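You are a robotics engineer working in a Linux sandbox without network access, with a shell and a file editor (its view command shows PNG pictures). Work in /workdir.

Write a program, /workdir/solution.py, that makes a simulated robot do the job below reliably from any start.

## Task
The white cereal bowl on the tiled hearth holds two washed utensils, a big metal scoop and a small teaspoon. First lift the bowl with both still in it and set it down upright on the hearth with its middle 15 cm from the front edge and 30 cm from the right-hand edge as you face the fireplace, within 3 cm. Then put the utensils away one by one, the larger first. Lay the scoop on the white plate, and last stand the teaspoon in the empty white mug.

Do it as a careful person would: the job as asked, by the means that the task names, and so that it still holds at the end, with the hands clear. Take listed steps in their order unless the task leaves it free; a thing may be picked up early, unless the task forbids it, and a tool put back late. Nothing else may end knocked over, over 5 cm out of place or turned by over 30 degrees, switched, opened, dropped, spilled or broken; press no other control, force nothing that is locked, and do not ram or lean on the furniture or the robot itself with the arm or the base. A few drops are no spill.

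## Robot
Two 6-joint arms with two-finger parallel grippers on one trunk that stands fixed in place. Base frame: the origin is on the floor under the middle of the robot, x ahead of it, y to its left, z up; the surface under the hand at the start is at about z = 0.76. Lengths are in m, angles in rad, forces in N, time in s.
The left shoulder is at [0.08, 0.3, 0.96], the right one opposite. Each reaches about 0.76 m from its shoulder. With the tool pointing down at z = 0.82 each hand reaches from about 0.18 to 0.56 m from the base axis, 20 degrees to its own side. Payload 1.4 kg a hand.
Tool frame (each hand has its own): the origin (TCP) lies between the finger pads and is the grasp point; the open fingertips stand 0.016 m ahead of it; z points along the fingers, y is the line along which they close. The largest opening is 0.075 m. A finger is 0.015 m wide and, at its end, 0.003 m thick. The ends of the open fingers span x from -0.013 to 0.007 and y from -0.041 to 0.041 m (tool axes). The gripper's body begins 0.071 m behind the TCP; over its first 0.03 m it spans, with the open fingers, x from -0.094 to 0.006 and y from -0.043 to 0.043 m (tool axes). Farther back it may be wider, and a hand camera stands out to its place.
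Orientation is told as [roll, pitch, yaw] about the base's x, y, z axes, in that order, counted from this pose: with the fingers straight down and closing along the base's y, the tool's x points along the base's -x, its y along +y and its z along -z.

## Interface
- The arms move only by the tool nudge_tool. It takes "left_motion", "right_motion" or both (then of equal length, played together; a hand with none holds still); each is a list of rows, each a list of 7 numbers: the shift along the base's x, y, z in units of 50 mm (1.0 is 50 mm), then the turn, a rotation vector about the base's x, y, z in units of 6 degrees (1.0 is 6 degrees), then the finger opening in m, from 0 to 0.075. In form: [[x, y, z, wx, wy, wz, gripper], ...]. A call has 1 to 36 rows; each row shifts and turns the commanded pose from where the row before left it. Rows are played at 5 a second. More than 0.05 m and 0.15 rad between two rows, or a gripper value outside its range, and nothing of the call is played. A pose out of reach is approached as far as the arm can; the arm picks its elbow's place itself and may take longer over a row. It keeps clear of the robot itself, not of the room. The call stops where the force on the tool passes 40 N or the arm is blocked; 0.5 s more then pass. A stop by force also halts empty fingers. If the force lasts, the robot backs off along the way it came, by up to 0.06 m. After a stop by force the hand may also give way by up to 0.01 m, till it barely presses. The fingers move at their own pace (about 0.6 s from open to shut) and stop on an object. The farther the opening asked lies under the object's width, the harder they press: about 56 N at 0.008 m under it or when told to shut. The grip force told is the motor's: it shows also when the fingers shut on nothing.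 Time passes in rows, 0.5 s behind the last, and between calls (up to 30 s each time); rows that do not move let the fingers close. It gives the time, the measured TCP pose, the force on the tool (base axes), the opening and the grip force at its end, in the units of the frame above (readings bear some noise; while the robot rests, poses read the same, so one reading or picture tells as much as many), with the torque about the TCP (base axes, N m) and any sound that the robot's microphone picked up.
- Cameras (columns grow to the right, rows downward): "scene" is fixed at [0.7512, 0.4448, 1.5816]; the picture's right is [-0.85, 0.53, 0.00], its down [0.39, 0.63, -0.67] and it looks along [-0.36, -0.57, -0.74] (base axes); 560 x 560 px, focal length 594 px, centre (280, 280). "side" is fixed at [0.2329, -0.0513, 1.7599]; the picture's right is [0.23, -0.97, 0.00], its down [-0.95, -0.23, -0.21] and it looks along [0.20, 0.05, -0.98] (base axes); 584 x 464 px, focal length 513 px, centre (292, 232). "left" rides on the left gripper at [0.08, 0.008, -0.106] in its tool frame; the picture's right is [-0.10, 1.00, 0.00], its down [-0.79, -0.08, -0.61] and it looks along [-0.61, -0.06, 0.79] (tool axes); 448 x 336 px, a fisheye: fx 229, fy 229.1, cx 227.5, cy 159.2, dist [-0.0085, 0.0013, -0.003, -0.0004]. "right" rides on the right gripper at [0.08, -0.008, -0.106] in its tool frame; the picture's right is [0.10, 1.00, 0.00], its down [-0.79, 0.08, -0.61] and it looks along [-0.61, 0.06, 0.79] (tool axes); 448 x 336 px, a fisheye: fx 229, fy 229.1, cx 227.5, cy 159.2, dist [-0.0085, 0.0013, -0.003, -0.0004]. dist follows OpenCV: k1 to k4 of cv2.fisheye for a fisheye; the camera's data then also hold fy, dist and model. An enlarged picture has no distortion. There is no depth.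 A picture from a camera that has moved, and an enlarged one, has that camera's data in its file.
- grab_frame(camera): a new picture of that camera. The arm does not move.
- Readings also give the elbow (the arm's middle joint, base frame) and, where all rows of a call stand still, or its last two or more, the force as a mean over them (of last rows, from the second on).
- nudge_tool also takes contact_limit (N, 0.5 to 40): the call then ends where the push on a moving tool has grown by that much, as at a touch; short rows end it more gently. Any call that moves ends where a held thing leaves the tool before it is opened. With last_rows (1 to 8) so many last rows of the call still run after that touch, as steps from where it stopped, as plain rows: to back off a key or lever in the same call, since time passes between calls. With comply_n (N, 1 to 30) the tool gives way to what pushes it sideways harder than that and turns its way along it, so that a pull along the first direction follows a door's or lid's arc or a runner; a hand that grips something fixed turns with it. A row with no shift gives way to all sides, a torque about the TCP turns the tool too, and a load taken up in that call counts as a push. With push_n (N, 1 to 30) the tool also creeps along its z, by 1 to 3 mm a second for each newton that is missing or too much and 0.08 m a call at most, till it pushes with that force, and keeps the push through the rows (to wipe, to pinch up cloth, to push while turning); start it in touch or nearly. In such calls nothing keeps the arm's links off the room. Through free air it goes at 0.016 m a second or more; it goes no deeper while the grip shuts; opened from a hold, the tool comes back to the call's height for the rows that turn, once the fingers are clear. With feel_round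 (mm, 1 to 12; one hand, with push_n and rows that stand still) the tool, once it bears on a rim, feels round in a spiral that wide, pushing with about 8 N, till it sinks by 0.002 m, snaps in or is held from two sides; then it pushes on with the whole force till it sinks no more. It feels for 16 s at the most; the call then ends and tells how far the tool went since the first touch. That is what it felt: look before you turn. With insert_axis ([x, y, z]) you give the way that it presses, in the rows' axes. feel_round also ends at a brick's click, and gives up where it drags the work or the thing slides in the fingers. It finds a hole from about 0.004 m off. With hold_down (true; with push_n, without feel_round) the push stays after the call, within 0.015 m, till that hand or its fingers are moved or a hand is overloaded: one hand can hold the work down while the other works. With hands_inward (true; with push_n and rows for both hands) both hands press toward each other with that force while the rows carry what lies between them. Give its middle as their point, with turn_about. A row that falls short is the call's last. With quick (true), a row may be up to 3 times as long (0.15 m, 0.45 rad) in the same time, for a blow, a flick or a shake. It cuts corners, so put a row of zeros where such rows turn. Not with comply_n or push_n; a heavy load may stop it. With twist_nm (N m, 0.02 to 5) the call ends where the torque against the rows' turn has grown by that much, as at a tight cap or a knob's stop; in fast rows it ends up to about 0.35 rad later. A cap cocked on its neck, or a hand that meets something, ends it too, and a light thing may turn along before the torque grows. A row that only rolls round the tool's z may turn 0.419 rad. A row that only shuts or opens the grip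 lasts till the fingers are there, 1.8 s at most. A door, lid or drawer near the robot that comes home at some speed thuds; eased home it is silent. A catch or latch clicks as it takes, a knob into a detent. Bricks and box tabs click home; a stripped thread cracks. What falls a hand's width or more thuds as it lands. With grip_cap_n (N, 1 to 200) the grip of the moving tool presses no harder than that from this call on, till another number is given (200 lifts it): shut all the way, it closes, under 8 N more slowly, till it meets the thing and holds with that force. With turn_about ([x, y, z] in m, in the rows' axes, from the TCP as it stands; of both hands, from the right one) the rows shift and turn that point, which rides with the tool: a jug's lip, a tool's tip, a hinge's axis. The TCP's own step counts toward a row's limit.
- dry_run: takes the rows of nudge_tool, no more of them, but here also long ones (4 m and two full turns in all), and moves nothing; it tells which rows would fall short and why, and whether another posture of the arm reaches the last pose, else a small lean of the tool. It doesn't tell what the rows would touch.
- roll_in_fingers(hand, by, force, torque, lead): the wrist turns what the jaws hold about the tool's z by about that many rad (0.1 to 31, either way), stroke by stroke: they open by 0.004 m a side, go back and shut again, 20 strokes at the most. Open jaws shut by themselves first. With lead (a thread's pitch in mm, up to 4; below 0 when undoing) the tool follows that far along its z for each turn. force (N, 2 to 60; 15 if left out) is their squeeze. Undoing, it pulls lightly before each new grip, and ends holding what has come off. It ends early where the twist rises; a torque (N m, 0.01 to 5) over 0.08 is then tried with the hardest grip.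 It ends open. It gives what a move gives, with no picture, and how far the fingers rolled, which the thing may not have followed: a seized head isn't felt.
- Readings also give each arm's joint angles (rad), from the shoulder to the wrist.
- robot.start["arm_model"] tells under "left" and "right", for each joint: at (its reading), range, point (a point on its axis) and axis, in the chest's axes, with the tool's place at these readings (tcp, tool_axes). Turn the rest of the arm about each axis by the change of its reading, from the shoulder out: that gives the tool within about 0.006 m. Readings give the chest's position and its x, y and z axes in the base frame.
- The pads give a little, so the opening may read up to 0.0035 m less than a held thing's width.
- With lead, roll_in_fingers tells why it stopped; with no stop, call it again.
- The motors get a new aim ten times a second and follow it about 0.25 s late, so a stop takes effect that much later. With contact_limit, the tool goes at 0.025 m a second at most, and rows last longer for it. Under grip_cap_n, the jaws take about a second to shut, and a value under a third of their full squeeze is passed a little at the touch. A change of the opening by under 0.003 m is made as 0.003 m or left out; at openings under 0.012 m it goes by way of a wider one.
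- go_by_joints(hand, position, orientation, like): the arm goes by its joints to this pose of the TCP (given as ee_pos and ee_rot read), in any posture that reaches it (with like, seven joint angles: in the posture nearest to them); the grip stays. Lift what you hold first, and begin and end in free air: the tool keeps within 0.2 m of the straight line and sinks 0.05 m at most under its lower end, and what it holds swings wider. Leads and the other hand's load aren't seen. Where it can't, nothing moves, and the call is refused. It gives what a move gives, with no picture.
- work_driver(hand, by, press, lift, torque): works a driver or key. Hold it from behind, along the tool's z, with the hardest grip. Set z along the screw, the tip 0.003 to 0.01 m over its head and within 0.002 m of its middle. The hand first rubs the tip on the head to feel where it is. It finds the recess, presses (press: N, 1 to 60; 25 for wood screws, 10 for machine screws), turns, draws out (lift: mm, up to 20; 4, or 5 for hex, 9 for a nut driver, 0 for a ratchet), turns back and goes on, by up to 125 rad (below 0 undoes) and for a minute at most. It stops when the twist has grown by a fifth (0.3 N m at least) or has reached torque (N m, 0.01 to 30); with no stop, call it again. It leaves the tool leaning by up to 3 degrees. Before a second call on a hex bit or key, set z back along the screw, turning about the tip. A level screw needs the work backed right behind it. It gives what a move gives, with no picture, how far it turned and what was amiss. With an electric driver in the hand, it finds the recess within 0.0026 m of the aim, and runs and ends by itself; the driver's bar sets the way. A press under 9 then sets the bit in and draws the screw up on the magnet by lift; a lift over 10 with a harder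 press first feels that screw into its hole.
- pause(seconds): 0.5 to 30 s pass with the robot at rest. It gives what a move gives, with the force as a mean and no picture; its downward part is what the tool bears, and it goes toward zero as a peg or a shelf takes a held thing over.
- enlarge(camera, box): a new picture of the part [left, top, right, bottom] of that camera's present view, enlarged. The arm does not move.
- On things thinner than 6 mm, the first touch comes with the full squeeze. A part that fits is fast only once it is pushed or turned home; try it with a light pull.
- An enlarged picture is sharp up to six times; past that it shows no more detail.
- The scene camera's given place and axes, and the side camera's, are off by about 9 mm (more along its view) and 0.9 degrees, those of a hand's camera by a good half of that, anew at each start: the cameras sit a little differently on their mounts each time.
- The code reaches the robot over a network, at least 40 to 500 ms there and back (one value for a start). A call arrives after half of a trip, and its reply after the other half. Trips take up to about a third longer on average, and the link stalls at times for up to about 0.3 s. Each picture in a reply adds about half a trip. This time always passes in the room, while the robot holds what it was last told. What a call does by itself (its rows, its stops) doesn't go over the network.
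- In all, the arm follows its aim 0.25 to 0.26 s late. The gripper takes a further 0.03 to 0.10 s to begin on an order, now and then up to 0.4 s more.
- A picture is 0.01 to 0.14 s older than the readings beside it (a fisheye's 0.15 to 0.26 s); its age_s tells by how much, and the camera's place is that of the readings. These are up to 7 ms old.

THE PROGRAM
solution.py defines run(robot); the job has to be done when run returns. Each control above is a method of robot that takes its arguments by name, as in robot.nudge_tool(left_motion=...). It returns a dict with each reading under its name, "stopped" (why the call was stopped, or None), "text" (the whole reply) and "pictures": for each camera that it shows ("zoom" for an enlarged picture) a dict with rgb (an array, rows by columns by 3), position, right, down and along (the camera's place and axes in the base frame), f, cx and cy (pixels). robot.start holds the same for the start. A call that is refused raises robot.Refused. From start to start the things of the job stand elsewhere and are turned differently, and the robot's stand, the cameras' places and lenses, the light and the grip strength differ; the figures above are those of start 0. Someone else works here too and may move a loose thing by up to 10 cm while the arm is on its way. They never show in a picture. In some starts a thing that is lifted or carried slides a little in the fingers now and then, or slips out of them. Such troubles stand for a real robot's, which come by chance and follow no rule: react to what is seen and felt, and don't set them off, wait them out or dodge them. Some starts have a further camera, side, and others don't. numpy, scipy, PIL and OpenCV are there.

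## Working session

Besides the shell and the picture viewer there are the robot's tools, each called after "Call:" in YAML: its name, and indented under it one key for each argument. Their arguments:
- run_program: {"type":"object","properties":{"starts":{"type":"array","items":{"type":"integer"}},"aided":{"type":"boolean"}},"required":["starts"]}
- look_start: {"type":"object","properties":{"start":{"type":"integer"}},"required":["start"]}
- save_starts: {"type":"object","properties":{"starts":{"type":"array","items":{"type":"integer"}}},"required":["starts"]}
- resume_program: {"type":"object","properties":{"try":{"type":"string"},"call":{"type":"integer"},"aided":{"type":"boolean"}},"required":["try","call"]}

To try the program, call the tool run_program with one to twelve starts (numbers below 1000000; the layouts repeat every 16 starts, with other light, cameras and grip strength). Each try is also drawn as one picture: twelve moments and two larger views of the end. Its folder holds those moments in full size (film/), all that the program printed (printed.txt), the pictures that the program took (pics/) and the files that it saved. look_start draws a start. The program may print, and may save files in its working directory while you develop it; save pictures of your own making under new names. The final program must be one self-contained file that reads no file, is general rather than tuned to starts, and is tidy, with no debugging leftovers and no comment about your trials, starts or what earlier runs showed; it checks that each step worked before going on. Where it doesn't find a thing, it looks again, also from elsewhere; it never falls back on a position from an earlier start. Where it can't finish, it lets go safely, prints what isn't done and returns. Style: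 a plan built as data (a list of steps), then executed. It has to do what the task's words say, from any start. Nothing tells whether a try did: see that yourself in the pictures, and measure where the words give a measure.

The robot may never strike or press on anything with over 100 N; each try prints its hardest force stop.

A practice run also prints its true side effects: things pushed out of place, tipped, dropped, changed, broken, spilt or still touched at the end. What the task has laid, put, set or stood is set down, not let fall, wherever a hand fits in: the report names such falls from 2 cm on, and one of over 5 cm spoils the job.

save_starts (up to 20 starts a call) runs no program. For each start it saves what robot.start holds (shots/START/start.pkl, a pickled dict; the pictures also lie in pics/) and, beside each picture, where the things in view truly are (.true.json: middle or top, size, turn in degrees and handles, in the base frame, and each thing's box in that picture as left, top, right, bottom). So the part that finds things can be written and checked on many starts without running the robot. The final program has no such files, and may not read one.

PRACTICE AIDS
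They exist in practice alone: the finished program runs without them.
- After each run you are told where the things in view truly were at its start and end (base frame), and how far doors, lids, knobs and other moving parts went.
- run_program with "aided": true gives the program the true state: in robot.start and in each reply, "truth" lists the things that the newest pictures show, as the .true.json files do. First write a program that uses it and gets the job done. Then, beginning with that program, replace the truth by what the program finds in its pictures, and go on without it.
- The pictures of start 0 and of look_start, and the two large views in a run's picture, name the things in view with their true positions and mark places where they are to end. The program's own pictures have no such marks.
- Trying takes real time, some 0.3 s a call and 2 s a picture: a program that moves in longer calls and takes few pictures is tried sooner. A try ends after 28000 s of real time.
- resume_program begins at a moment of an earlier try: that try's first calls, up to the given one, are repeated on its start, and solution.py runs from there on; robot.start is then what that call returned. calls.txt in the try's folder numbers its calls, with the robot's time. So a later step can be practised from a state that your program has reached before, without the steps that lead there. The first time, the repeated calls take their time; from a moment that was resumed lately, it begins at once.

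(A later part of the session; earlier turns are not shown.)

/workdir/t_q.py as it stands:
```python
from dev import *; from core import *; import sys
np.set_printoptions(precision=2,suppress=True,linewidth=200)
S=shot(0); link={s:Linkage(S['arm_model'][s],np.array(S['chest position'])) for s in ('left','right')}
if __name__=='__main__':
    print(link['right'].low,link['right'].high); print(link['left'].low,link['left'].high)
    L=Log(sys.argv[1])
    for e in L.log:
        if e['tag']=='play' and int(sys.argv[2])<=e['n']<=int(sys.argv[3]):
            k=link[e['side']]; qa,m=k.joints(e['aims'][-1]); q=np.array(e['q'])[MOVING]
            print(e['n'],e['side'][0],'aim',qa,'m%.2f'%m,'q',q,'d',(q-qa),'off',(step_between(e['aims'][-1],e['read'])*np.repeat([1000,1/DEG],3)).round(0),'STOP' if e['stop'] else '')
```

```bash
cd /workdir && python t_q.py 014_start3 33 56 | tail -n +3| cut -d' ' -f1,2,10- | sed 's/.*m\(0\.[0-9]*\) q/m\1 q/'; for r in 014_start9 014_start4; do python t_q.py $r 36 39 | tail -n +3| sed 's/.*m\(0\.[0-9]*\) q/m\1 q/'; done;  sed -n '34,44p' runs/014_start3/calls.txt; sed -n '32,38p' runs/014_start6/calls.txt; grep -v "find_standing\|hand view" runs/014_start3/log.txt | cut -c1-170 | sed -n '14,200p'
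```

```text
m0.30 q [ 0.08  1.14  1.1  -0.23  1.77 -0.17] d [ 0.    0.02  0.04  0.08 -0.03  0.04] off [-20.  -5. -47.  -2.   8.  -1.] 
m0.30 q [ 0.08  1.13  1.09 -0.21  1.77 -0.17] d [ 0.    0.04  0.04  0.07 -0.03  0.04] off [-20.  -5. -59.  -2.   8.  -1.] 
m0.31 q [ 0.08  1.1   1.09 -0.15  1.77 -0.17] d [ 0.    0.06  0.03  0.07 -0.03  0.04] off [-18.  -6. -68.  -2.   9.  -1.] 
m0.29 q [ 0.08  1.08  1.09 -0.03  1.75 -0.14] d [ 0.    0.08  0.05  0.14 -0.06  0.07] off [ -35.  -10. -104.   -4.   15.   -1.] STOP
m0.73 q [ 0.79  0.79  1.5  -0.31  1.85  0.1 ] d [-0.01 -0.01  0.01  0.03  0.01 -0.01] off [ 2. 10. -4.  2.  1.  1.] 
m0.70 q [ 0.82  0.82  1.49 -0.35  1.98  0.04] d [-0.01 -0.    0.03  0.   -0.   -0.02] off [ 2. 11. -9.  2.  1.  0.] 
36 r aim [ 0.35  1.22  0.76  0.23  1.22 -0.75] m-0.01 q [ 0.35  1.25  0.79  0.32  1.21 -0.72] d [-0.    0.03  0.03  0.09 -0.01  0.03] off [-28.  -9. -48.  -2.   9.  -1.] 
37 r aim [ 0.35  1.2   0.74  0.26  1.22 -0.75] m-0.02 q [ 0.35  1.26  0.76  0.34  1.21 -0.72] d [-0.    0.06  0.02  0.08 -0.01  0.03] off [-27.  -9. -60.  -2.  10.  -1.] 
38 r aim [ 0.35  1.14  0.75  0.32  1.22 -0.75] m-0.01 q [ 0.35  1.2   0.78  0.4   1.21 -0.72] d [-0.    0.05  0.03  0.09 -0.01  0.04] off [-28.  -9. -62.  -2.  10.  -1.] 
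m0.40 q [0.32 1.01 1.2  0.26 2.24 1.05] d [ 0.    0.02  0.03  0.09 -0.02 -0.03] off [-28.   7. -40.   3.   9.  -2.] 
m0.39 q [0.32 1.01 1.18 0.29 2.24 1.05] d [ 0.    0.04  0.03  0.08 -0.02 -0.03] off [-29.   7. -51.   3.  10.  -2.] 
m0.37 q [0.32 0.97 1.17 0.34 2.24 1.05] d [-0.    0.06  0.04  0.08 -0.02 -0.03] off [-28.   7. -60.   4.  10.  -2.] 
34 112.7 s nudge_tool
35 114.6 s nudge_tool
36 116.8 s nudge_tool
37 117.0 s grab_frame
38 117.3 s enlarge
39 117.6 s enlarge
40 118.9 s grab_frame
41 119.2 s grab_frame
42 124.2 s nudge_tool
43 124.3 s grab_frame
44 124.7 s enlarge
32 112.2 s nudge_tool
33 115.3 s nudge_tool
34 119.4 s nudge_tool
35 123.5 s nudge_tool
36 126.0 s nudge_tool
37 126.2 s grab_frame
38 126.4 s enlarge
[20 t=43] > take_stock
[24 t=43]  #21 find_lying scoop v[12, 13] sc0.59 seen1.51 ag0.70 (0.782 0.366 0.839 hd-32 dip2 up0.99) ERR(-3 -0 -2) yaw-0 
[24 t=43]  #22 find_lying spoon v[12, 13] sc0.37 seen0.83 ag0.80 (0.745 0.361 0.816 hd-46 dip-10 up0.91) ERR(0 -1 -8) yaw-1 5s
[24 t=43] > run_errand bowl
[24 t=43]  > choose bowl
[24 t=43]   route left [ 0.563 -0.052  0.844] cost0.41 top0.859 
[24 t=43]  < choose Way(left cost14.18 grasp[-0.003 -0.068  0.054] place(0.628 -0.072 0.760 hd-106 dip-0 up1.00)) 4s
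[24 t=43]  > take bowl Way(left cost14.18 grasp[-0.003 -0.068  0.054] place(0.628 -0.072 0.760 hd-106 dip-0 up1.00))
[24 t=43]   route left [0.713 0.282 0.865] cost0.07 top0.979 
[30 t=102]   reach miss [ 0.027 -1.218  0.636 -0.242 -0.257  0.273] F [ 0.  -0.6  2.4]
[32 t=106]   reach miss [ 0.551  0.075  0.374 -0.044 -0.035  0.227] F [-7.6 -0.1  1.3]
[33 t=109]   fingers 0.0 w0.0115
[34 t=113]   play 14 tool [0.744 0.286 0.816] F [-5.2  0.2 -3.6] w0.0115
[35 t=115]   play 6 tool [0.743 0.287 0.816] F [-5.5  0.5 -5.6] w0.0115
[36 t=117]   play 7 tool [0.74  0.286 0.83 ] F [-4.4  0.6 -5.4] w0.0115
[36 t=117]  < take Way(left cost14.18 grasp[-0.003 -0.068  0.054] place(0.628 -0.072 0.760 hd-106 dip-0 up1.00)) 1s
[36 t=117]  > bring bowl left [ 0.563 -0.052  0.814]
[36 t=117]   > check_load left bowl
[39 t=117]    #35 find_held bowl v[18, 19, 17] sc0.25 seen1.04 ag0.49 (0.735 0.363 0.791 hd3 dip5 up0.98) ERR(-3 -3 8) 
[41 t=117]  ! TROUBLE in bring the bowl can't be put down as it is held
[41 t=117]  > unburden bowl left
[42 t=124]   STOP stopped in row 7 (left hand): the arm was blocked; the commanded pose is now the measured one
[42 t=124]   play 7 tool [0.72  0.281 0.811] F [ 1.5 -0.3 -2. ] w0.0115
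[42 t=124]   reach miss [-18.759  -3.528 -34.785  -1.765   6.308  -0.344] F [ 1.5 -0.3 -2. ]
[42 t=124]   > bring bowl left None
[42 t=124]    > check_load left bowl
[45 t=124]     #42 find_held bowl v[23, 24, 22] sc0.24 seen0.71 ag0.71 (0.720 0.361 0.774 hd-0 dip5 up0.97) ERR(-1 -2 5) 
[47 t=124]    route left [ 0.513 -0.11   0.843] cost1.35 top0.921 
[49 t=140]    play 44 tool [ 0.535 -0.113  0.883] F [-1.1  1.1 -1.9] w0.0115
[49 t=140]    > check_load left bowl
[50 t=140]     place_on_things None
[52 t=140]     #48 find_held bowl v[28, 29, 27] sc0.30 seen0.77 ag0.64 (0.573 -0.060 0.824 hd-32 dip-5 up0.99) ERR(-3 -5 -1) 
[54 t=140]    route left [ 0.515 -0.111  0.841] cost0.00 top0.883 
[55 t=148]    play 6 tool [ 0.535 -0.111  0.875] F [-1.5  1.6 -2.9] w0.0115
[55 t=148]    > check_load left bowl
[56 t=148]     place_on_things None
[58 t=148]     #54 find_held bowl v[33, 34, 32] sc0.31 seen0.69 ag0.74 (0.574 -0.051 0.824 hd-30 dip-6 up0.99) ERR(-2 -4 -1) 
[60 t=148]    route left [ 0.516 -0.111  0.841] cost0.00 top0.875 
[61 t=155]    play 4 tool [ 0.535 -0.111  0.872] F [-1.6  2.4 -3.5] w0.0115
[61 t=155]    > check_load left bowl
[62 t=155]     place_on_things None
[64 t=155]     #60 find_held bowl v[38, 39, 37] sc0.32 seen0.75 ag0.71 (0.575 -0.048 0.824 hd-31 dip-5 up0.99) ERR(-1 -4 0) 
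[66 t=155]    route left [ 0.517 -0.112  0.842] cost0.00 top0.872 
[67 t=162]    play 5 tool [ 0.536 -0.113  0.874] F [-4.9  5.6 -3.6] w0.0115
[67 t=162]    > check_load left bowl
[68 t=162]     place_on_things None
[70 t=162]     #66 find_held bowl v[43, 44, 42] sc0.33 seen0.70 ag0.77 (0.574 -0.051 0.823 hd-30 dip-6 up0.99) ERR(-1 -4 1) 
[72 t=162]    route left [ 0.517 -0.112  0.842] cost0.00 top0.874 
[73 t=169]    play 4 tool [ 0.536 -0.113  0.875] F [-4.6  4.6 -4.4] w0.0115
[73 t=169]   ! TROUBLE in bring the bowl doesn't get to its place
[74 t=173]   play 16 tool [ 0.538 -0.105  0.815] F [-1.9  0.8 -2.5] w0.0115
[74 t=173]   > let_go bowl left
[75 t=175]    fingers 0.04 w0.0396
[76 t=177]  > park left
[76 t=177]   route left [0.28 0.55 0.98] cost0.10 top0.981 
[77 t=183] ! TROUBLE in run_errand the bowl can't be put down as it is held
[77 t=183] > take_stock
[81 t=183]  #80 find_lying scoop v[49, 50] sc0.75 seen1.57 ag0.77 (0.621 -0.065 0.841 hd-54 dip2 up1.00) ERR(0 -1 1) yaw0 
[81 t=183]  #81 find_lying spoon v[49, 50] sc0.24 seen0.41 ag0.85 (0.573 -0.046 0.826 hd-70 dip-3 up-0.97) ERR(-3 -4 1) yaw3 5s
[81 t=183] > run_errand bowl
[81 t=183]  > choose bowl
[81 t=183]   route right [ 0.659 -0.133  0.844] cost0.00 top0.844 
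[81 t=183]  < choose Way(right cost9.74 grasp[-0.037 -0.057  0.054] place(0.628 -0.072 0.760 hd60 dip-0 up1.00)) 5s
[81 t=183]  > take bowl Way(right cost9.74 grasp[-0.037 -0.057  0.054] place(0.628 -0.072 0.760 hd60 dip-0 up1.00))
[81 t=183]   route right [ 0.499 -0.058  0.868] cost0.00 top0.979 
[83 t=201]   place_on_things [-0.001 -0.002  0.003 -0.007  0.005 -0.009]
[88 t=208]   reach miss [-1.212 -1.319 -2.835 -0.299  0.428  0.054] F [-5.9 -5.7  1.4]
[92 t=215]   reach miss [ 0.075 -1.066 -1.414 -0.162  0.317  0.043] F [-3.4 -1.9 -0.7]
[93 t=219]   fingers 0.0 w0.0108
[94 t=221]   play 9 tool [ 0.514 -0.075  0.811] F [-0.7 -0.5 -3.3] w0.0108
[95 t=223]   play 6 tool [ 0.512 -0.077  0.812] F [-4.3 -3.5 -6.1] w0.0108
[96 t=226]   play 8 tool [ 0.51  -0.078  0.835] F [ 3.   1.8 -8.7] w0.0108
[96 t=226]  < take Way(right cost9.74 grasp[-0.037 -0.057  0.054] place(0.628 -0.072 0.760 hd60 dip-0 up1.00)) 1s
[96 t=226]  > bring bowl right [ 0.659 -0.133  0.814]
[96 t=226]   > check_load right bowl
[97 t=226]    place_on_things None
[99 t=226]    #97 find_held bowl v[55, 56, 54] sc0.22 seen0.83 ag0.49 (0.572 -0.048 0.789 hd-29 dip-2 up0.99) ERR(-1 -3 2) 
[101 t=226]   route right [ 0.652 -0.13   0.843] cost0.00 top0.843 
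[102 t=240]   play 36 tool [ 0.656 -0.127  0.847] F [-9.7 -1.7 -4.3] w0.0108
[102 t=240]   > check_load right bowl
[105 t=240]    #103 find_held bowl v[60, 61, 59] sc0.30 seen0.69 ag0.72 (0.621 -0.060 0.790 hd66 dip-1 up1.00) ERR(-2 -3 0) 
[107 t=240]   > set_down bowl right [ 0.655 -0.136  0.811]
[108 t=247]    play 9 tool [ 0.653 -0.136  0.824] F [11.4  1.7 -5.9] w0.0108
[109 t=249]    play 6 tool [ 0.654 -0.138  0.83 ] F [ 6.   0.4 -6.3] w0.0108
[110 t=250]    play 5 tool [ 0.654 -0.137  0.836] F [ 1.6  0.4 -7.1] w0.0108
[110 t=250]    reach miss [-0.107 -0.584 -1.188 -0.035  0.308 -0.191] F [ 1.6  0.4 -7.1]
[111 t=253]    play 8 tool [ 0.657 -0.136  0.836] F [-3.5 -1.8 -2. ] w0.0108
[112 t=255]    play 7 tool [ 0.656 -0.137  0.814] F [-15.2   0.3  -2.2] w0.0108
[112 t=255]    reach miss [ 1.584 -1.074  0.336  0.275 -0.036 -0.331] F [-15.2   0.3  -2.2]
[113 t=258]    play 10 tool [ 0.655 -0.137  0.812] F [1.7 0.4 1.5] w0.0108
[113 t=258]    > let_go bowl right
[114 t=261]     fingers 0.04 w0.0396
[115 t=263]  > park right
[115 t=263]   route right [ 0.28 -0.55  0.98] cost0.00 top0.980 
[116 t=268] > take_stock
[120 t=268]  #122 find_lying scoop v[66, 67] sc0.73 seen1.58 ag0.73 (0.663 -0.033 0.836 hd24 dip3 up0.99) ERR(-4 -1 -3) yaw1 
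[120 t=268]  #123 find_lying spoon v[66, 67] sc0.27 seen0.54 ag0.77 (0.633 -0.076 0.821 hd6 dip-4 up0.99) ERR(0 -4 -3) yaw2 6s
[120 t=268] > run_errand scoop
[120 t=268]  > choose scoop
[120 t=268]  < choose Way(left cost2.74 grasp[0.045 0.    0.   ] place(0.494 0.458 0.813 hd120 dip-14 up0.97)) 0s
[120 t=268]  > take scoop Way(left cost2.74 grasp[0.045 0.    0.   ] place(0.494 0.458 0.813 hd120 dip-14 up0.97))
[120 t=268]   route left [0.692 0.015 0.884] cost0.00 top1.010 
[124 t=283]   #128 find_lying scoop v[69, 70, 68] sc0.78 seen1.95 ag0.65 (0.663 -0.033 0.837 hd24 dip2 up0.99) ERR(-4 -1 -3) yaw2 7s
[128 t=299]   reach miss [ 0.798 -0.343  5.997  0.033 -0.54  -0.971] F [ 3.6 -0.8 -1.2]
[132 t=307]   reach miss [ 7.18  -0.694 39.74  -0.336 -0.264 -0.784] F [-8.3  3.1  2.8]
[132 t=307]  ! TROUBLE in take the fingers don't get to the scoop
[132 t=307]  > unburden scoop left
[132 t=307]   > let_go scoop left
[133 t=309]    fingers 0.045 w0.0454
[134 t=312]  > park left
[134 t=312]   route left [0.28 0.55 0.98] cost0.00 top0.980 
[135 t=319] ! TROUBLE in run_errand the fingers don't get to the scoop
[135 t=319] > take_stock
[139 t=319]  #144 find_lying scoop v[73, 74] sc0.74 seen1.58 ag0.75 (0.662 -0.033 0.838 hd22 dip2 up0.99) ERR(-4 -2 -2) yaw1 
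[139 t=319]  #145 find_lying spoon v[73, 74] sc0.33 seen0.65 ag0.76 (0.633 -0.077 0.823 hd8 dip-6 up0.92) ERR(0 -6 -2) yaw4 
[139 t=319] > run_errand scoop
[139 t=319]  > choose scoop
[139 t=319]  < choose Way(left cost2.73 grasp[0.045 0.    0.   ] place(0.494 0.458 0.813 hd120 dip-14 up0.97)) 0s
[139 t=319]  > take scoop Way(left cost2.73 grasp[0.045 0.    0.   ] place(0.494 0.458 0.813 hd120 dip-14 up0.97))
[139 t=319]   route left [0.691 0.015 0.886] cost0.00 top1.009 
[143 t=330]   #150 find_lying scoop v[76, 77, 75] sc0.77 seen1.94 ag0.65 (0.662 -0.033 0.838 hd22 dip1 up0.99) ERR(-4 -2 -2) yaw0 7s
[145 t=342]   reach miss [-0.867 -2.087  2.883 -0.116  0.519 -1.433] F [ 8.9 -1.7 -2.3]
[149 t=350]   reach miss [ 5.259 -1.005 35.43  -0.295  0.254 -0.926] F [-0.4  0.1  2.4]
[149 t=350]  ! TROUBLE in take the fingers don't get to the scoop
[149 t=350]  > unburden scoop left
[149 t=350]   > let_go scoop left
[150 t=352]    fingers 0.045 w0.0454
[151 t=354]  > park left
[151 t=354]   route left [0.28 0.55 0.98] cost0.00 top0.980 
[152 t=362] ! TROUBLE in run_errand the fingers don't get to the scoop
[152 t=362] > take_stock
[156 t=362]  #164 find_lying scoop v[80, 81] sc0.71 seen1.58 ag0.73 (0.662 -0.032 0.837 hd24 dip2 up0.99) ERR(-5 -1 -3) yaw1 
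[156 t=362]  #165 find_lying spoon v[80, 81] sc0.31 seen0.59 ag0.78 (0.632 -0.071 0.830 hd2 dip-1 up-0.97) ERR(-0 1 5) yaw-3 5s
[156 t=362] > run_errand scoop
[156 t=362]  > choose scoop
[156 t=362]  < choose Way(left cost2.79 grasp[0.045 0.    0.   ] place(0.494 0.458 0.813 hd120 dip-14 up0.97)) 0s
[156 t=362]  > take scoop Way(left cost2.79 grasp[0.045 0.    0.   ] place(0.494 0.458 0.813 hd120 dip-14 up0.97))
[156 t=362]   route left [0.69  0.016 0.886] cost0.00 top1.008 
[160 t=377]   #170 find_lying scoop v[83, 84, 82] sc0.79 seen1.93 ag0.65 (0.662 -0.033 0.838 hd23 dip1 up0.99) ERR(-4 -2 -2) yaw1 6s
[162 t=389]   reach miss [-0.866 -0.098  2.588 -0.154  1.778 -1.332] F [ 8.1 -1.6 -0.3]
[166 t=398]   reach miss [ 8.851  0.687 37.014 -0.255 -0.164 -0.419] F [-2.9  2.4  1.6]
[166 t=398]  ! TROUBLE in take the fingers don't get to the scoop
[166 t=398]  > unburden scoop left
[166 t=398]   > let_go scoop left
[167 t=399]    fingers 0.045 w0.0454
[168 t=402]  > park left
[168 t=402]   route left [0.28 0.55 0.98] cost0.00 top0.980 
[169 t=410] ! TROUBLE in run_errand the fingers don't get to the scoop
[169 t=410] > take_stock
[173 t=410]  #184 find_lying scoop v[87, 88] sc0.72 seen1.59 ag0.73 (0.660 -0.032 0.838 hd21 dip3 up0.99) ERR(-4 -1 -1) yaw0 
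[173 t=410]  #185 find_lying spoon v[87, 88] sc0.34 seen0.62 ag0.82 (0.632 -0.069 0.829 hd-0 dip-2 up-0.98) ERR(-1 2 4) yaw-5 
[173 t=410] > run_errand scoop
[173 t=410]  > choose scoop
[173 t=410]  < choose Way(left cost3.59 grasp[0.045 0.007 0.004] place(0.494 0.458 0.813 hd120 dip-14 up0.97)) 0s
[173 t=410]  > take scoop Way(left cost3.59 grasp[0.045 0.007 0.004] place(0.494 0.458 0.813 hd120 dip-14 up0.97))
[173 t=410]   route left [0.689 0.022 0.889] cost0.00 top1.009 
[177 t=420]   #190 find_lying scoop v[90, 91, 89] sc0.76 seen2.02 ag0.62 (0.660 -0.031 0.837 hd21 dip3 up0.99) ERR(-4 -1 -2) yaw1 6s
[181 t=435]   reach miss [-0.415 -0.137  5.248 -0.108 -0.296 -1.137] F [-4.9  1.8 -0.9]
[185 t=443]   reach miss [-0.104 -0.43   2.88  -0.076 -0.216 -1.351] F [ 1.9  0.8 -2.5]
[186 t=446]   fingers 0.0 w0.0202
[187 t=448]   play 9 tool [ 0.721 -0.009  0.893] F [-7.2  1.8  2. ] w0.0202
[188 t=450]   STOP stopped in row 3 (left hand): the force on the tool passed its limit at 40 N (the readings are from after the stop); the commanded pose is now the meas
[188 t=450]   play 7 tool [ 0.713 -0.001  0.852] F [-4.7  0.  -4.2] w0.0202
[189 t=452]   play 10 tool [ 0.707 -0.009  0.903] F [17.1 -3.8 -2.8] w0.0198
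[189 t=452]  < take Way(left cost3.64 grasp[0.045 0.007 0.004] place(0.494 0.458 0.813 hd120 dip-14 up0.97)) 7s
[189 t=452]  > bring scoop left [0.467 0.492 0.828]
[189 t=452]   > check_load left scoop
[190 t=452]    place_on_things None
[192 t=452]    #203 find_held scoop v[93, 94, 92] sc0.52 seen1.68 ag0.57 (0.666 -0.033 0.894 hd19 dip0 up0.99) ERR(-5 -1 -3) yaw1 3s
[194 t=452]   route left [0.465 0.491 0.874] cost0.01 top0.903 
[195 t=467]   play 28 tool [0.475 0.487 0.901] F [ 1.4  0.6 -2.1] w0.0198
[195 t=467]   > check_load left scoop
[198 t=467]    #210 find_held scoop v[98, 99, 97] sc0.67 seen1.67 ag0.65 (0.509 0.455 0.879 hd117 dip-18 up0.95) ERR(-2 -4 -4) yaw-0 
[200 t=467]   route left [0.462 0.489 0.873] cost0.00 top0.901 
[201 t=477]   play 4 tool [0.47  0.486 0.902] F [ 0.7  0.8 -3.9] w0.0198
[201 t=477]   > check_load left scoop
[204 t=477]    #218 find_held scoop v[103, 104, 102] sc0.68 seen1.69 ag0.65 (0.501 0.458 0.880 hd119 dip-20 up0.94) ERR(-2 -4 -3) yaw-1 
[206 t=477]   route left [0.461 0.49  0.871] cost0.00 top0.902 
[207 t=486]   play 4 tool [0.466 0.488 0.898] F [-0.1  0.  -3. ] w0.0198
[207 t=486]   > check_load left scoop
[210 t=486]    #226 find_held scoop v[108, 109, 107] sc0.70 seen1.66 ag0.67 (0.498 0.457 0.876 hd120 dip-18 up0.95) ERR(-2 -4 -4) yaw-1 3s
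[212 t=486]   > set_down scoop left [0.461 0.49  0.832]
[213 t=496]    play 6 tool [0.47  0.486 0.909] F [-0.6  0.4 -4.1] w0.0198
[214 t=499]    play 10 tool [0.465 0.49  0.886] F [ 2.2  0.6 -0.3] w0.0198
[215 t=501]    play 4 tool [0.461 0.49  0.88 ] F [ 2.6 -0.2 -3.8] w0.0198
[216 t=502]    play 4 tool [0.461 0.49  0.88 ] F [ 3.   0.8 -1.9] w0.0198
[216 t=502]    reach miss [-0.379 -0.06  13.509 -0.035  0.25   0.008] F [ 3.   0.8 -1.9]
```

```bash
cd /workdir && wc -l src/*.py dbg.py dev.py build.py && cat build.py dbg.py dev.py
```

```text
   220 src/a_geom.py
   120 src/b_tiles.py
   167 src/c_shapes.py
    84 src/d_kin.py
    57 src/e_body.py
   177 src/f_arm.py
   142 src/g_room.py
   220 src/h_grasps.py
    95 src/i_sight.py
   274 src/j_find.py
    61 src/k_hearth.py
   177 src/l_watch.py
   219 src/m_job.py
   125 dbg.py
    80 dev.py
     8 build.py
  2226 total
import glob,sys
def source(extra=None):
    s=''.join(open(f).read() for f in sorted(glob.glob('/workdir/src/*.py')))
    if extra: s+='\n'+open(extra).read()
    return s
if __name__=='__main__':
    open('/workdir/core.py','w').write(source())
    open('/workdir/solution.py','w').write(source(sys.argv[1] if len(sys.argv)>1 else None))
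# ---- development logging only
import pickle, time as _time, traceback as _tb, functools as _ft
_NAMES=dict(bowl='cereal bowl',scoop='popcorn scoop',spoon='teaspoon',mug='mug',plate='side plate',glass='tumbler',shaker='salt shaker')
class Tap:
    def __init__(s,robot):
        s.r=robot; s.start=robot.start; s.truth={}; s.log=[]; s.views={}; s.alive=[]; s.n=0; s.pics=0; s.f=open('log.txt','w'); s.last=robot.start; s._t(robot.start); s.Refused=robot.Refused; s.depth=0
    def _t(s,r):
        for t in r.get('truth') or []: s.truth[t['name']]=t
    def __getattr__(s,name):
        def call(**k):
            r=getattr(s.r,name)(**k); s.n+=1; s._t(r); s.pics+=len(r.get('pictures') or {})
            if 'left_ee_pos' in r: s.last=r
            if r.get('stopped'): s.say('STOP',r['stopped'])
            snd=[l for l in r.get('text','').split('\n') if 'sound' in l.lower() or 'heard' in l.lower()]
            if snd: s.say('SOUND',snd)
            return r
        return call
    def say(s,*a):
        with np.printoptions(precision=3,suppress=True,linewidth=200): print(f"[{s.n} t={s.last.get('time',0):.0f}]"+' '*s.depth,*a,file=s.f,flush=True)
    def ids(s,views):
        out=[]
        for v in views:
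            if not hasattr(v,'_id'):
                v._id=len(s.views); s.views[v._id]=dict(rgb=cv2.imencode('.png',v.rgb.astype(np.uint8))[1],focal=v.focal,centre=v.centre,fisheye=v.fisheye,camera=v.camera,n=s.n,truth=dict(s.truth))
            s.views[v._id].update(pose=v.pose,hidden=np.packbits(v.hidden>0.5),placed=v.placed); out.append(v._id)
        return out
    def keep(s,tag,views,**k):
        s.log.append(dict(tag=tag,n=s.n,truth=dict(s.truth),views=s.ids(views),**k)); return len(s.log)-1
    def close(s): pickle.dump(dict(log=s.log,views=s.views),open('log.pkl','wb'))
    def world(s):
        t=s.truth.get('hearth front strip'); w=getattr(s,'worker',None)
        if t is None or w is None or w.sight.tiles is None: return None
        a=np.radians(t['yaw']+90); u=np.array([np.cos(a),np.sin(a)]); v=np.array([-u[1],u[0]]); o=np.array(t['top'][:2])-0.145*u-0.95*v
        G=pose(turn(a*UP),[o[0],o[1],0.76])@pose(np.eye(3),[0.1125,0.1055,0])
        return same_tiles(w.sight.tiles,G)@inverse(G)
    def err(s,name,at):
        W=s.world(); t=s.truth.get(_NAMES[name])
        if W is None or t is None or 'centre' not in t: return ''
        c=carry(W,np.array([t['centre']]))[0]; m=carry(at,SHAPES[name].middle[None])[0]
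        yaw=wrapped(np.arctan2(at[1,0],at[0,0])-np.arctan2(W[1,0],W[0,0])-t['yaw']*DEG)/DEG
        return 'ERR(%.0f %.0f %.0f)'%tuple((m-c)*1000)+(f' yaw{yaw:.0f}' if name in ('scoop','spoon','mug') else '')
_T=None; _NO_SIDE=False
def _brief(at):
    return '(%.3f %.3f %.3f'%tuple(at[:3,3])+' hd%.0f dip%.0f up%.2f)'%(np.arctan2(at[1,0],at[0,0])/DEG,-np.arcsin(at[2,0])/DEG,at[2,2])
def _finder(fn):
    @_ft.wraps(fn)
    def f(*a):
        t=_time.process_time(); r=fn(*a); t=_time.process_time()-t
        name,rest=(a[0],a[1:]) if isinstance(a[0],str) else ('spoon',a)
        k=_T.keep(fn.__name__,rest[0],name=name,things=dict(rest[1]),args=rest[2:],at=r.at,W=_T.world(),result=(r.score,r.seen,r.agrees))
        _T.say(f'#{k} {fn.__name__} {name} v{_T.ids(rest[0])} sc{r.score:.2f} seen{r.seen:.2f} ag{r.agrees:.2f}',_brief(r.at),_T.err(name,r.at),f'{t:.0f}s'*(t>3))
        return r
    return f
find_standing,find_lying,find_held,find_in_mug=map(_finder,(find_standing,find_lying,find_held,find_in_mug))
_fh=find_hearth
def find_hearth(views,tiles):
    h,p=_fh(views,tiles); W=_T.world(); e=''
    if W is not None:
        t=_T.truth['hearth front strip']; a=np.radians(t['yaw']+90); u=np.array([np.cos(a),np.sin(a)]); v=np.array([-u[1],u[0]]); o=np.array(t['top'][:2])-0.145*u-0.95*v
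        e=step_between(np.eye(4),inverse(W@pose(turn(a*UP),[o[0],o[1],0.76]))@h)
    k=_T.keep('hearth',views,hearth=h,tiles=tiles,things=dict(_T.worker.room.things),W=W); _T.say(f'#{k} hearth',_brief(h),p,e); return h,p
_pt=place_on_things
def place_on_things(view,things):
    r=_pt(view,things); _T.say('place_on_things',None if r is None else step_between(view.pose,r)); return r
_ph=Sight._place_hand
def _place_hand(self,view,arm):
    e=arm.camera; d=arm.doubt(); _ph(self,view,arm); _T.say('hand view',_T.ids([view]),arm.side,'placed' if view.placed else 'NOT PLACED',f'doubt{d/DEG:.1f}',step_between(e,view.pose)*np.repeat([1000,1/DEG],3))
Sight._place_hand=_place_hand
_play=Arm.play
def _logged_play(self,aims,**o):
    before=self.read; stop=_play(self,aims,**o); r=self.robot.last
    _T.log.append(dict(tag='play',n=_T.n,side=self.side,aims=aims,before=before,read=self.read,tool=self.tool,q=r[self.side+'_joint angles'],force=r[self.side+'_contact_force'],load=dict(self.load),bearing=self.bearing,width=self.width,stop=stop,views=[]))
    if self.load or stop: _T.say('play',len(aims),'tool',self.tool[:3,3],'F',np.round(r[self.side+'_contact_force'],1),'w%.4f'%self.width)
    return stop
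Arm.play=_logged_play
_reach=Arm.reach
def _lreach(self,tool,*a,**k):
    s=_reach(self,tool,*a,**k); _T.say('reach miss',step_between(tool,self.tool)*np.repeat([1000,1/DEG],3),'F',np.round(_T.last[self.side+'_contact_force'],1)); return s
Arm.reach=_lreach
_sf=Arm.set_fingers
def _lsf(self,*o):
    _sf(self,*o); _T.say('fingers',o[-1],'w%.4f'%self.width)
Arm.set_fingers=_lsf
def _show(x):
    if isinstance(x,Errand): return x.thing
    if isinstance(x,Arm): return x.side
    if isinstance(x,Way):
        return f'Way({x.arm.side} cost{x.cost:.2f} grasp{x.grasp[:3,3].round(3)} place{_brief(x.place)})'
    if isinstance(x,(str,bool,int,float)) or x is None: return str(x)
    if isinstance(x,np.ndarray) and x.shape==(4,4): return str(x[:3,3].round(3))
    if isinstance(x,np.ndarray) and x.ndim==1: return str(x.round(3))
    if isinstance(x,tuple): return ' '.join(_show(y) for y in x if isinstance(y,float))
    return '.'
def _trace(cls,name):
    fn=getattr(cls,name)
    def f(self,*a):
        t=_time.process_time(); _T.say('>',name,*map(_show,a)); _T.depth+=1
        if name in ('choose','take','bring','set_down'): _T.keep(name,[],things=dict(self.room.things),hearth=self.room.hearth,clutter=np.float16(self.room.clutter) if name=='choose' else None,arms={s:{k:v for k,v in vars(x).items() if k not in('robot','link')} for s,x in self.arms.items()})
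        try: r=fn(self,*a)
        except Trouble as e:
            _T.depth-=1; _T.say('! TROUBLE in',name,e); raise
        _T.depth-=1; t=_time.process_time()-t
        if name in ('choose','take'): _T.say('<',name,_show(r),f'{t:.0f}s')
        return r
    setattr(cls,name,f)
for _n in ('survey','take_stock','search','peer','choose','take','check_load','bring','set_down','let_go','unburden','run_errand','park'):
    if hasattr(Worker,_n): _trace(Worker,_n)
_route=Watcher.route
def _lroute(self,arm,start,end,load):
    t=_time.process_time(); p,c=_route(self,arm,start,end,load); t=_time.process_time()-t
    _T.say('route',arm.side,end[:3,3],f'cost{c:.2f} top{p[:,2,3].max():.3f}',f'{t:.0f}s'*(t>2)); return p,c
Watcher.route=_lroute
_wi=Worker.__init__
def _lwi(self,robot): _wi(self,robot); _T.worker=self
Worker.__init__=_lwi
_run=run
def run(robot):
    global _T
    _T=Tap(robot)
    if _NO_SIDE: _T.start=dict(_T.start,pictures={k:v for k,v in _T.start['pictures'].items() if k!='side'})
    try: _run(_T)
    except Exception:
        _T.say(_tb.format_exc()); print(_tb.format_exc()[-700:])
    finally:
        _T.say('END pics',_T.pics,'cpu',_time.process_time(),'MB',__import__('resource').getrusage(0).ru_maxrss//1024); _T.close()
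import pickle, json, glob, numpy as np, cv2, os
def shot(s): return pickle.load(open(f'/workdir/shots/{s}/start.pkl','rb'))
def truth(s):
    T={}
    for f in glob.glob(f'/workdir/shots/{s}/pics/000_*.true.json'):
        for t in json.load(open(f))['things']: T[t['name']]=t
    return T
def hearth_true(T):
    t=T['hearth front strip']; a=np.radians(t['yaw']+90)
    u=np.array([np.cos(a),np.sin(a)]); v=np.array([-u[1],u[0]])
    o=np.array(t['top'][:2])-0.145*u-0.95*v
    return o,a
def loadpic(path):
    path=path[:-4] if path.endswith('.png') else path
    d=json.load(open(path+'.json'))
    for k in ('position','right','down','along','dist'):
        if k in d: d[k]=np.array(d[k])
    d['rgb']=cv2.imread(path+'.png')[...,::-1].copy()
    return d
def proj(p,X):
    c=(X-p['position'])@np.array([p['right'],p['down'],p['along']]).T
    if 'dist' in p:
        r=np.hypot(c[...,0],c[...,1])+1e-12; th=np.arctan2(r,c[...,2]); k=p['dist']
        td=th*(1+k[0]*th**2+k[1]*th**4+k[2]*th**6+k[3]*th**8)
        return np.stack([p['cx']+p['f']*td*c[...,0]/r,p['cy']+p['fy']*td*c[...,1]/r],-1)
    z=np.maximum(c[...,2],1e-3)
    return np.stack([p['cx']+p['f']*c[...,0]/z,p['cy']+p['f']*c[...,1]/z],-1)

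def true_tiles(s):
    import core as C
    o,a=hearth_true(truth(s)); H=C.pose(C.turn(a*C.UP),[o[0],o[1],0.76]); return H@C.pose(np.eye(3),[0.1125,0.1055,0])
def loc_fixed(pic,G):
    import core as C
    v=C.View(pic); g=C.guess_tiles(v,np.array([0.55,0,0.76]))
    P,n,I=C.fit_to_tiles(v,g,v.told,(0.02,0.03))
    rel=C.inverse(G)@g; a=np.round(np.arctan2(rel[1,0],rel[0,0])/(np.pi/2))*np.pi/2
    T=G@C.pose(C.turn(a*C.UP),np.round(rel[:3,3]/C.TILE)*C.TILE)
    v.pose=T@C.inverse(g)@P; return v
def loc_hand(pic,G):
    import core as C
    v=C.View(pic); piv=v.place+0.13*v.told[:3,2]
    c=[C.fit_to_tiles(v,G,p,(0.015,0.05)) for p in C.search_tiles(v,G,v.told,piv,8.4*C.DEG)]
    P,n,I=max(c,key=lambda x:x[1]*(np.linalg.norm(x[0][:3,3]-v.told[:3,3])<0.05)); v.pose=P; v.n=n; return v
def zoom_of(z,v):
    import core as C
    w=C.View(z); w.pose=v.pose@C.inverse(v.told)@w.told; return w
def upright(v,X,half,size=600):
    """virtual upright camera aimed at X"""
    import core as C
    z=C.unit(X-v.place); x=C.unit(np.cross(z,C.UP)); y=np.cross(z,x)
    f=size/2*np.linalg.norm(X-v.place)/half
    pic=dict(rgb=np.zeros((size,size,3)),right=x,down=y,along=z,position=v.place,f=f,cx=size/2,cy=size/2)
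    w=C.View(pic); g=np.stack(np.meshgrid(np.arange(size),np.arange(size)),-1).astype(float)
    px=v.pixels(w.place+w.rays(g)); pic['rgb']=C.lookup(v.rgb,px)*v.inside(px,0)[...,None]
    return C.View(pic)
def bgr(v,g=0.7): return np.clip(255*(v.rgb[...,::-1]/255.)**g,0,255).astype(np.uint8).copy()
def dots(im,v,X,col=(0,255,0),r=1):
    for p in v.pixels(np.asarray(X).reshape(-1,3)):
        if np.all(np.abs(p)<5000): cv2.circle(im,(int(round(p[0]*8)),int(round(p[1]*8))),int(r*8),col,-1,cv2.LINE_AA,3)
def ticks(im,step=50):
    for x in range(0,im.shape[1],step):
        for y in range(0,im.shape[0],step):
            cv2.drawMarker(im,(x,y),(255,255,0),0,5,1)
            if x==0: cv2.putText(im,str(y),(3,y+4),0,0.35,(255,255,0),1)
            if y==0: cv2.putText(im,str(x),(x-8,12),0,0.35,(255,255,0),1)
def revive(d):
    import core as C
    pic=dict(rgb=d['rgb'],right=d['pose'][:3,0],down=d['pose'][:3,1],along=d['pose'][:3,2],position=d['pose'][:3,3],f=d['focal'][0],fy=d['focal'][1],cx=d['centre'][0]+0.5,cy=d['centre'][1]+0.5)
    if d['fisheye'] is not None: pic.update(model='fisheye',dist=d['fisheye'])
    v=C.View(pic); v.hidden=d['hidden'].astype(np.float32); v.camera=d['camera']; v.placed=d.get('placed'); return v
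def runlog(name):
    return pickle.load(open(glob.glob(f'/workdir/runs/{name}*/log.pkl')[0],'rb'))
class Log:
    def __init__(s,name):
        s.dir=f'/workdir/runs/{name}'; d=pickle.load(open(s.dir+'/log.pkl','rb')); s.log=d['log']; s.raw=d['views']; s.cache={}
    def view(s,i):
        if i not in s.cache:
            d=dict(s.raw[i]); d['rgb']=cv2.imdecode(d['rgb'],1); h,w=d['rgb'].shape[:2]; d['hidden']=np.unpackbits(d['hidden'])[:h*w].reshape(h,w); s.cache[i]=revive(d); s.cache[i].tiles=next(e['tiles'] for e in s.log if e['tag']=='hearth')
        return s.cache[i]
    def views(s,e): return [s.view(i) for i in (s.log[e] if isinstance(e,int) else e)['views']]
```

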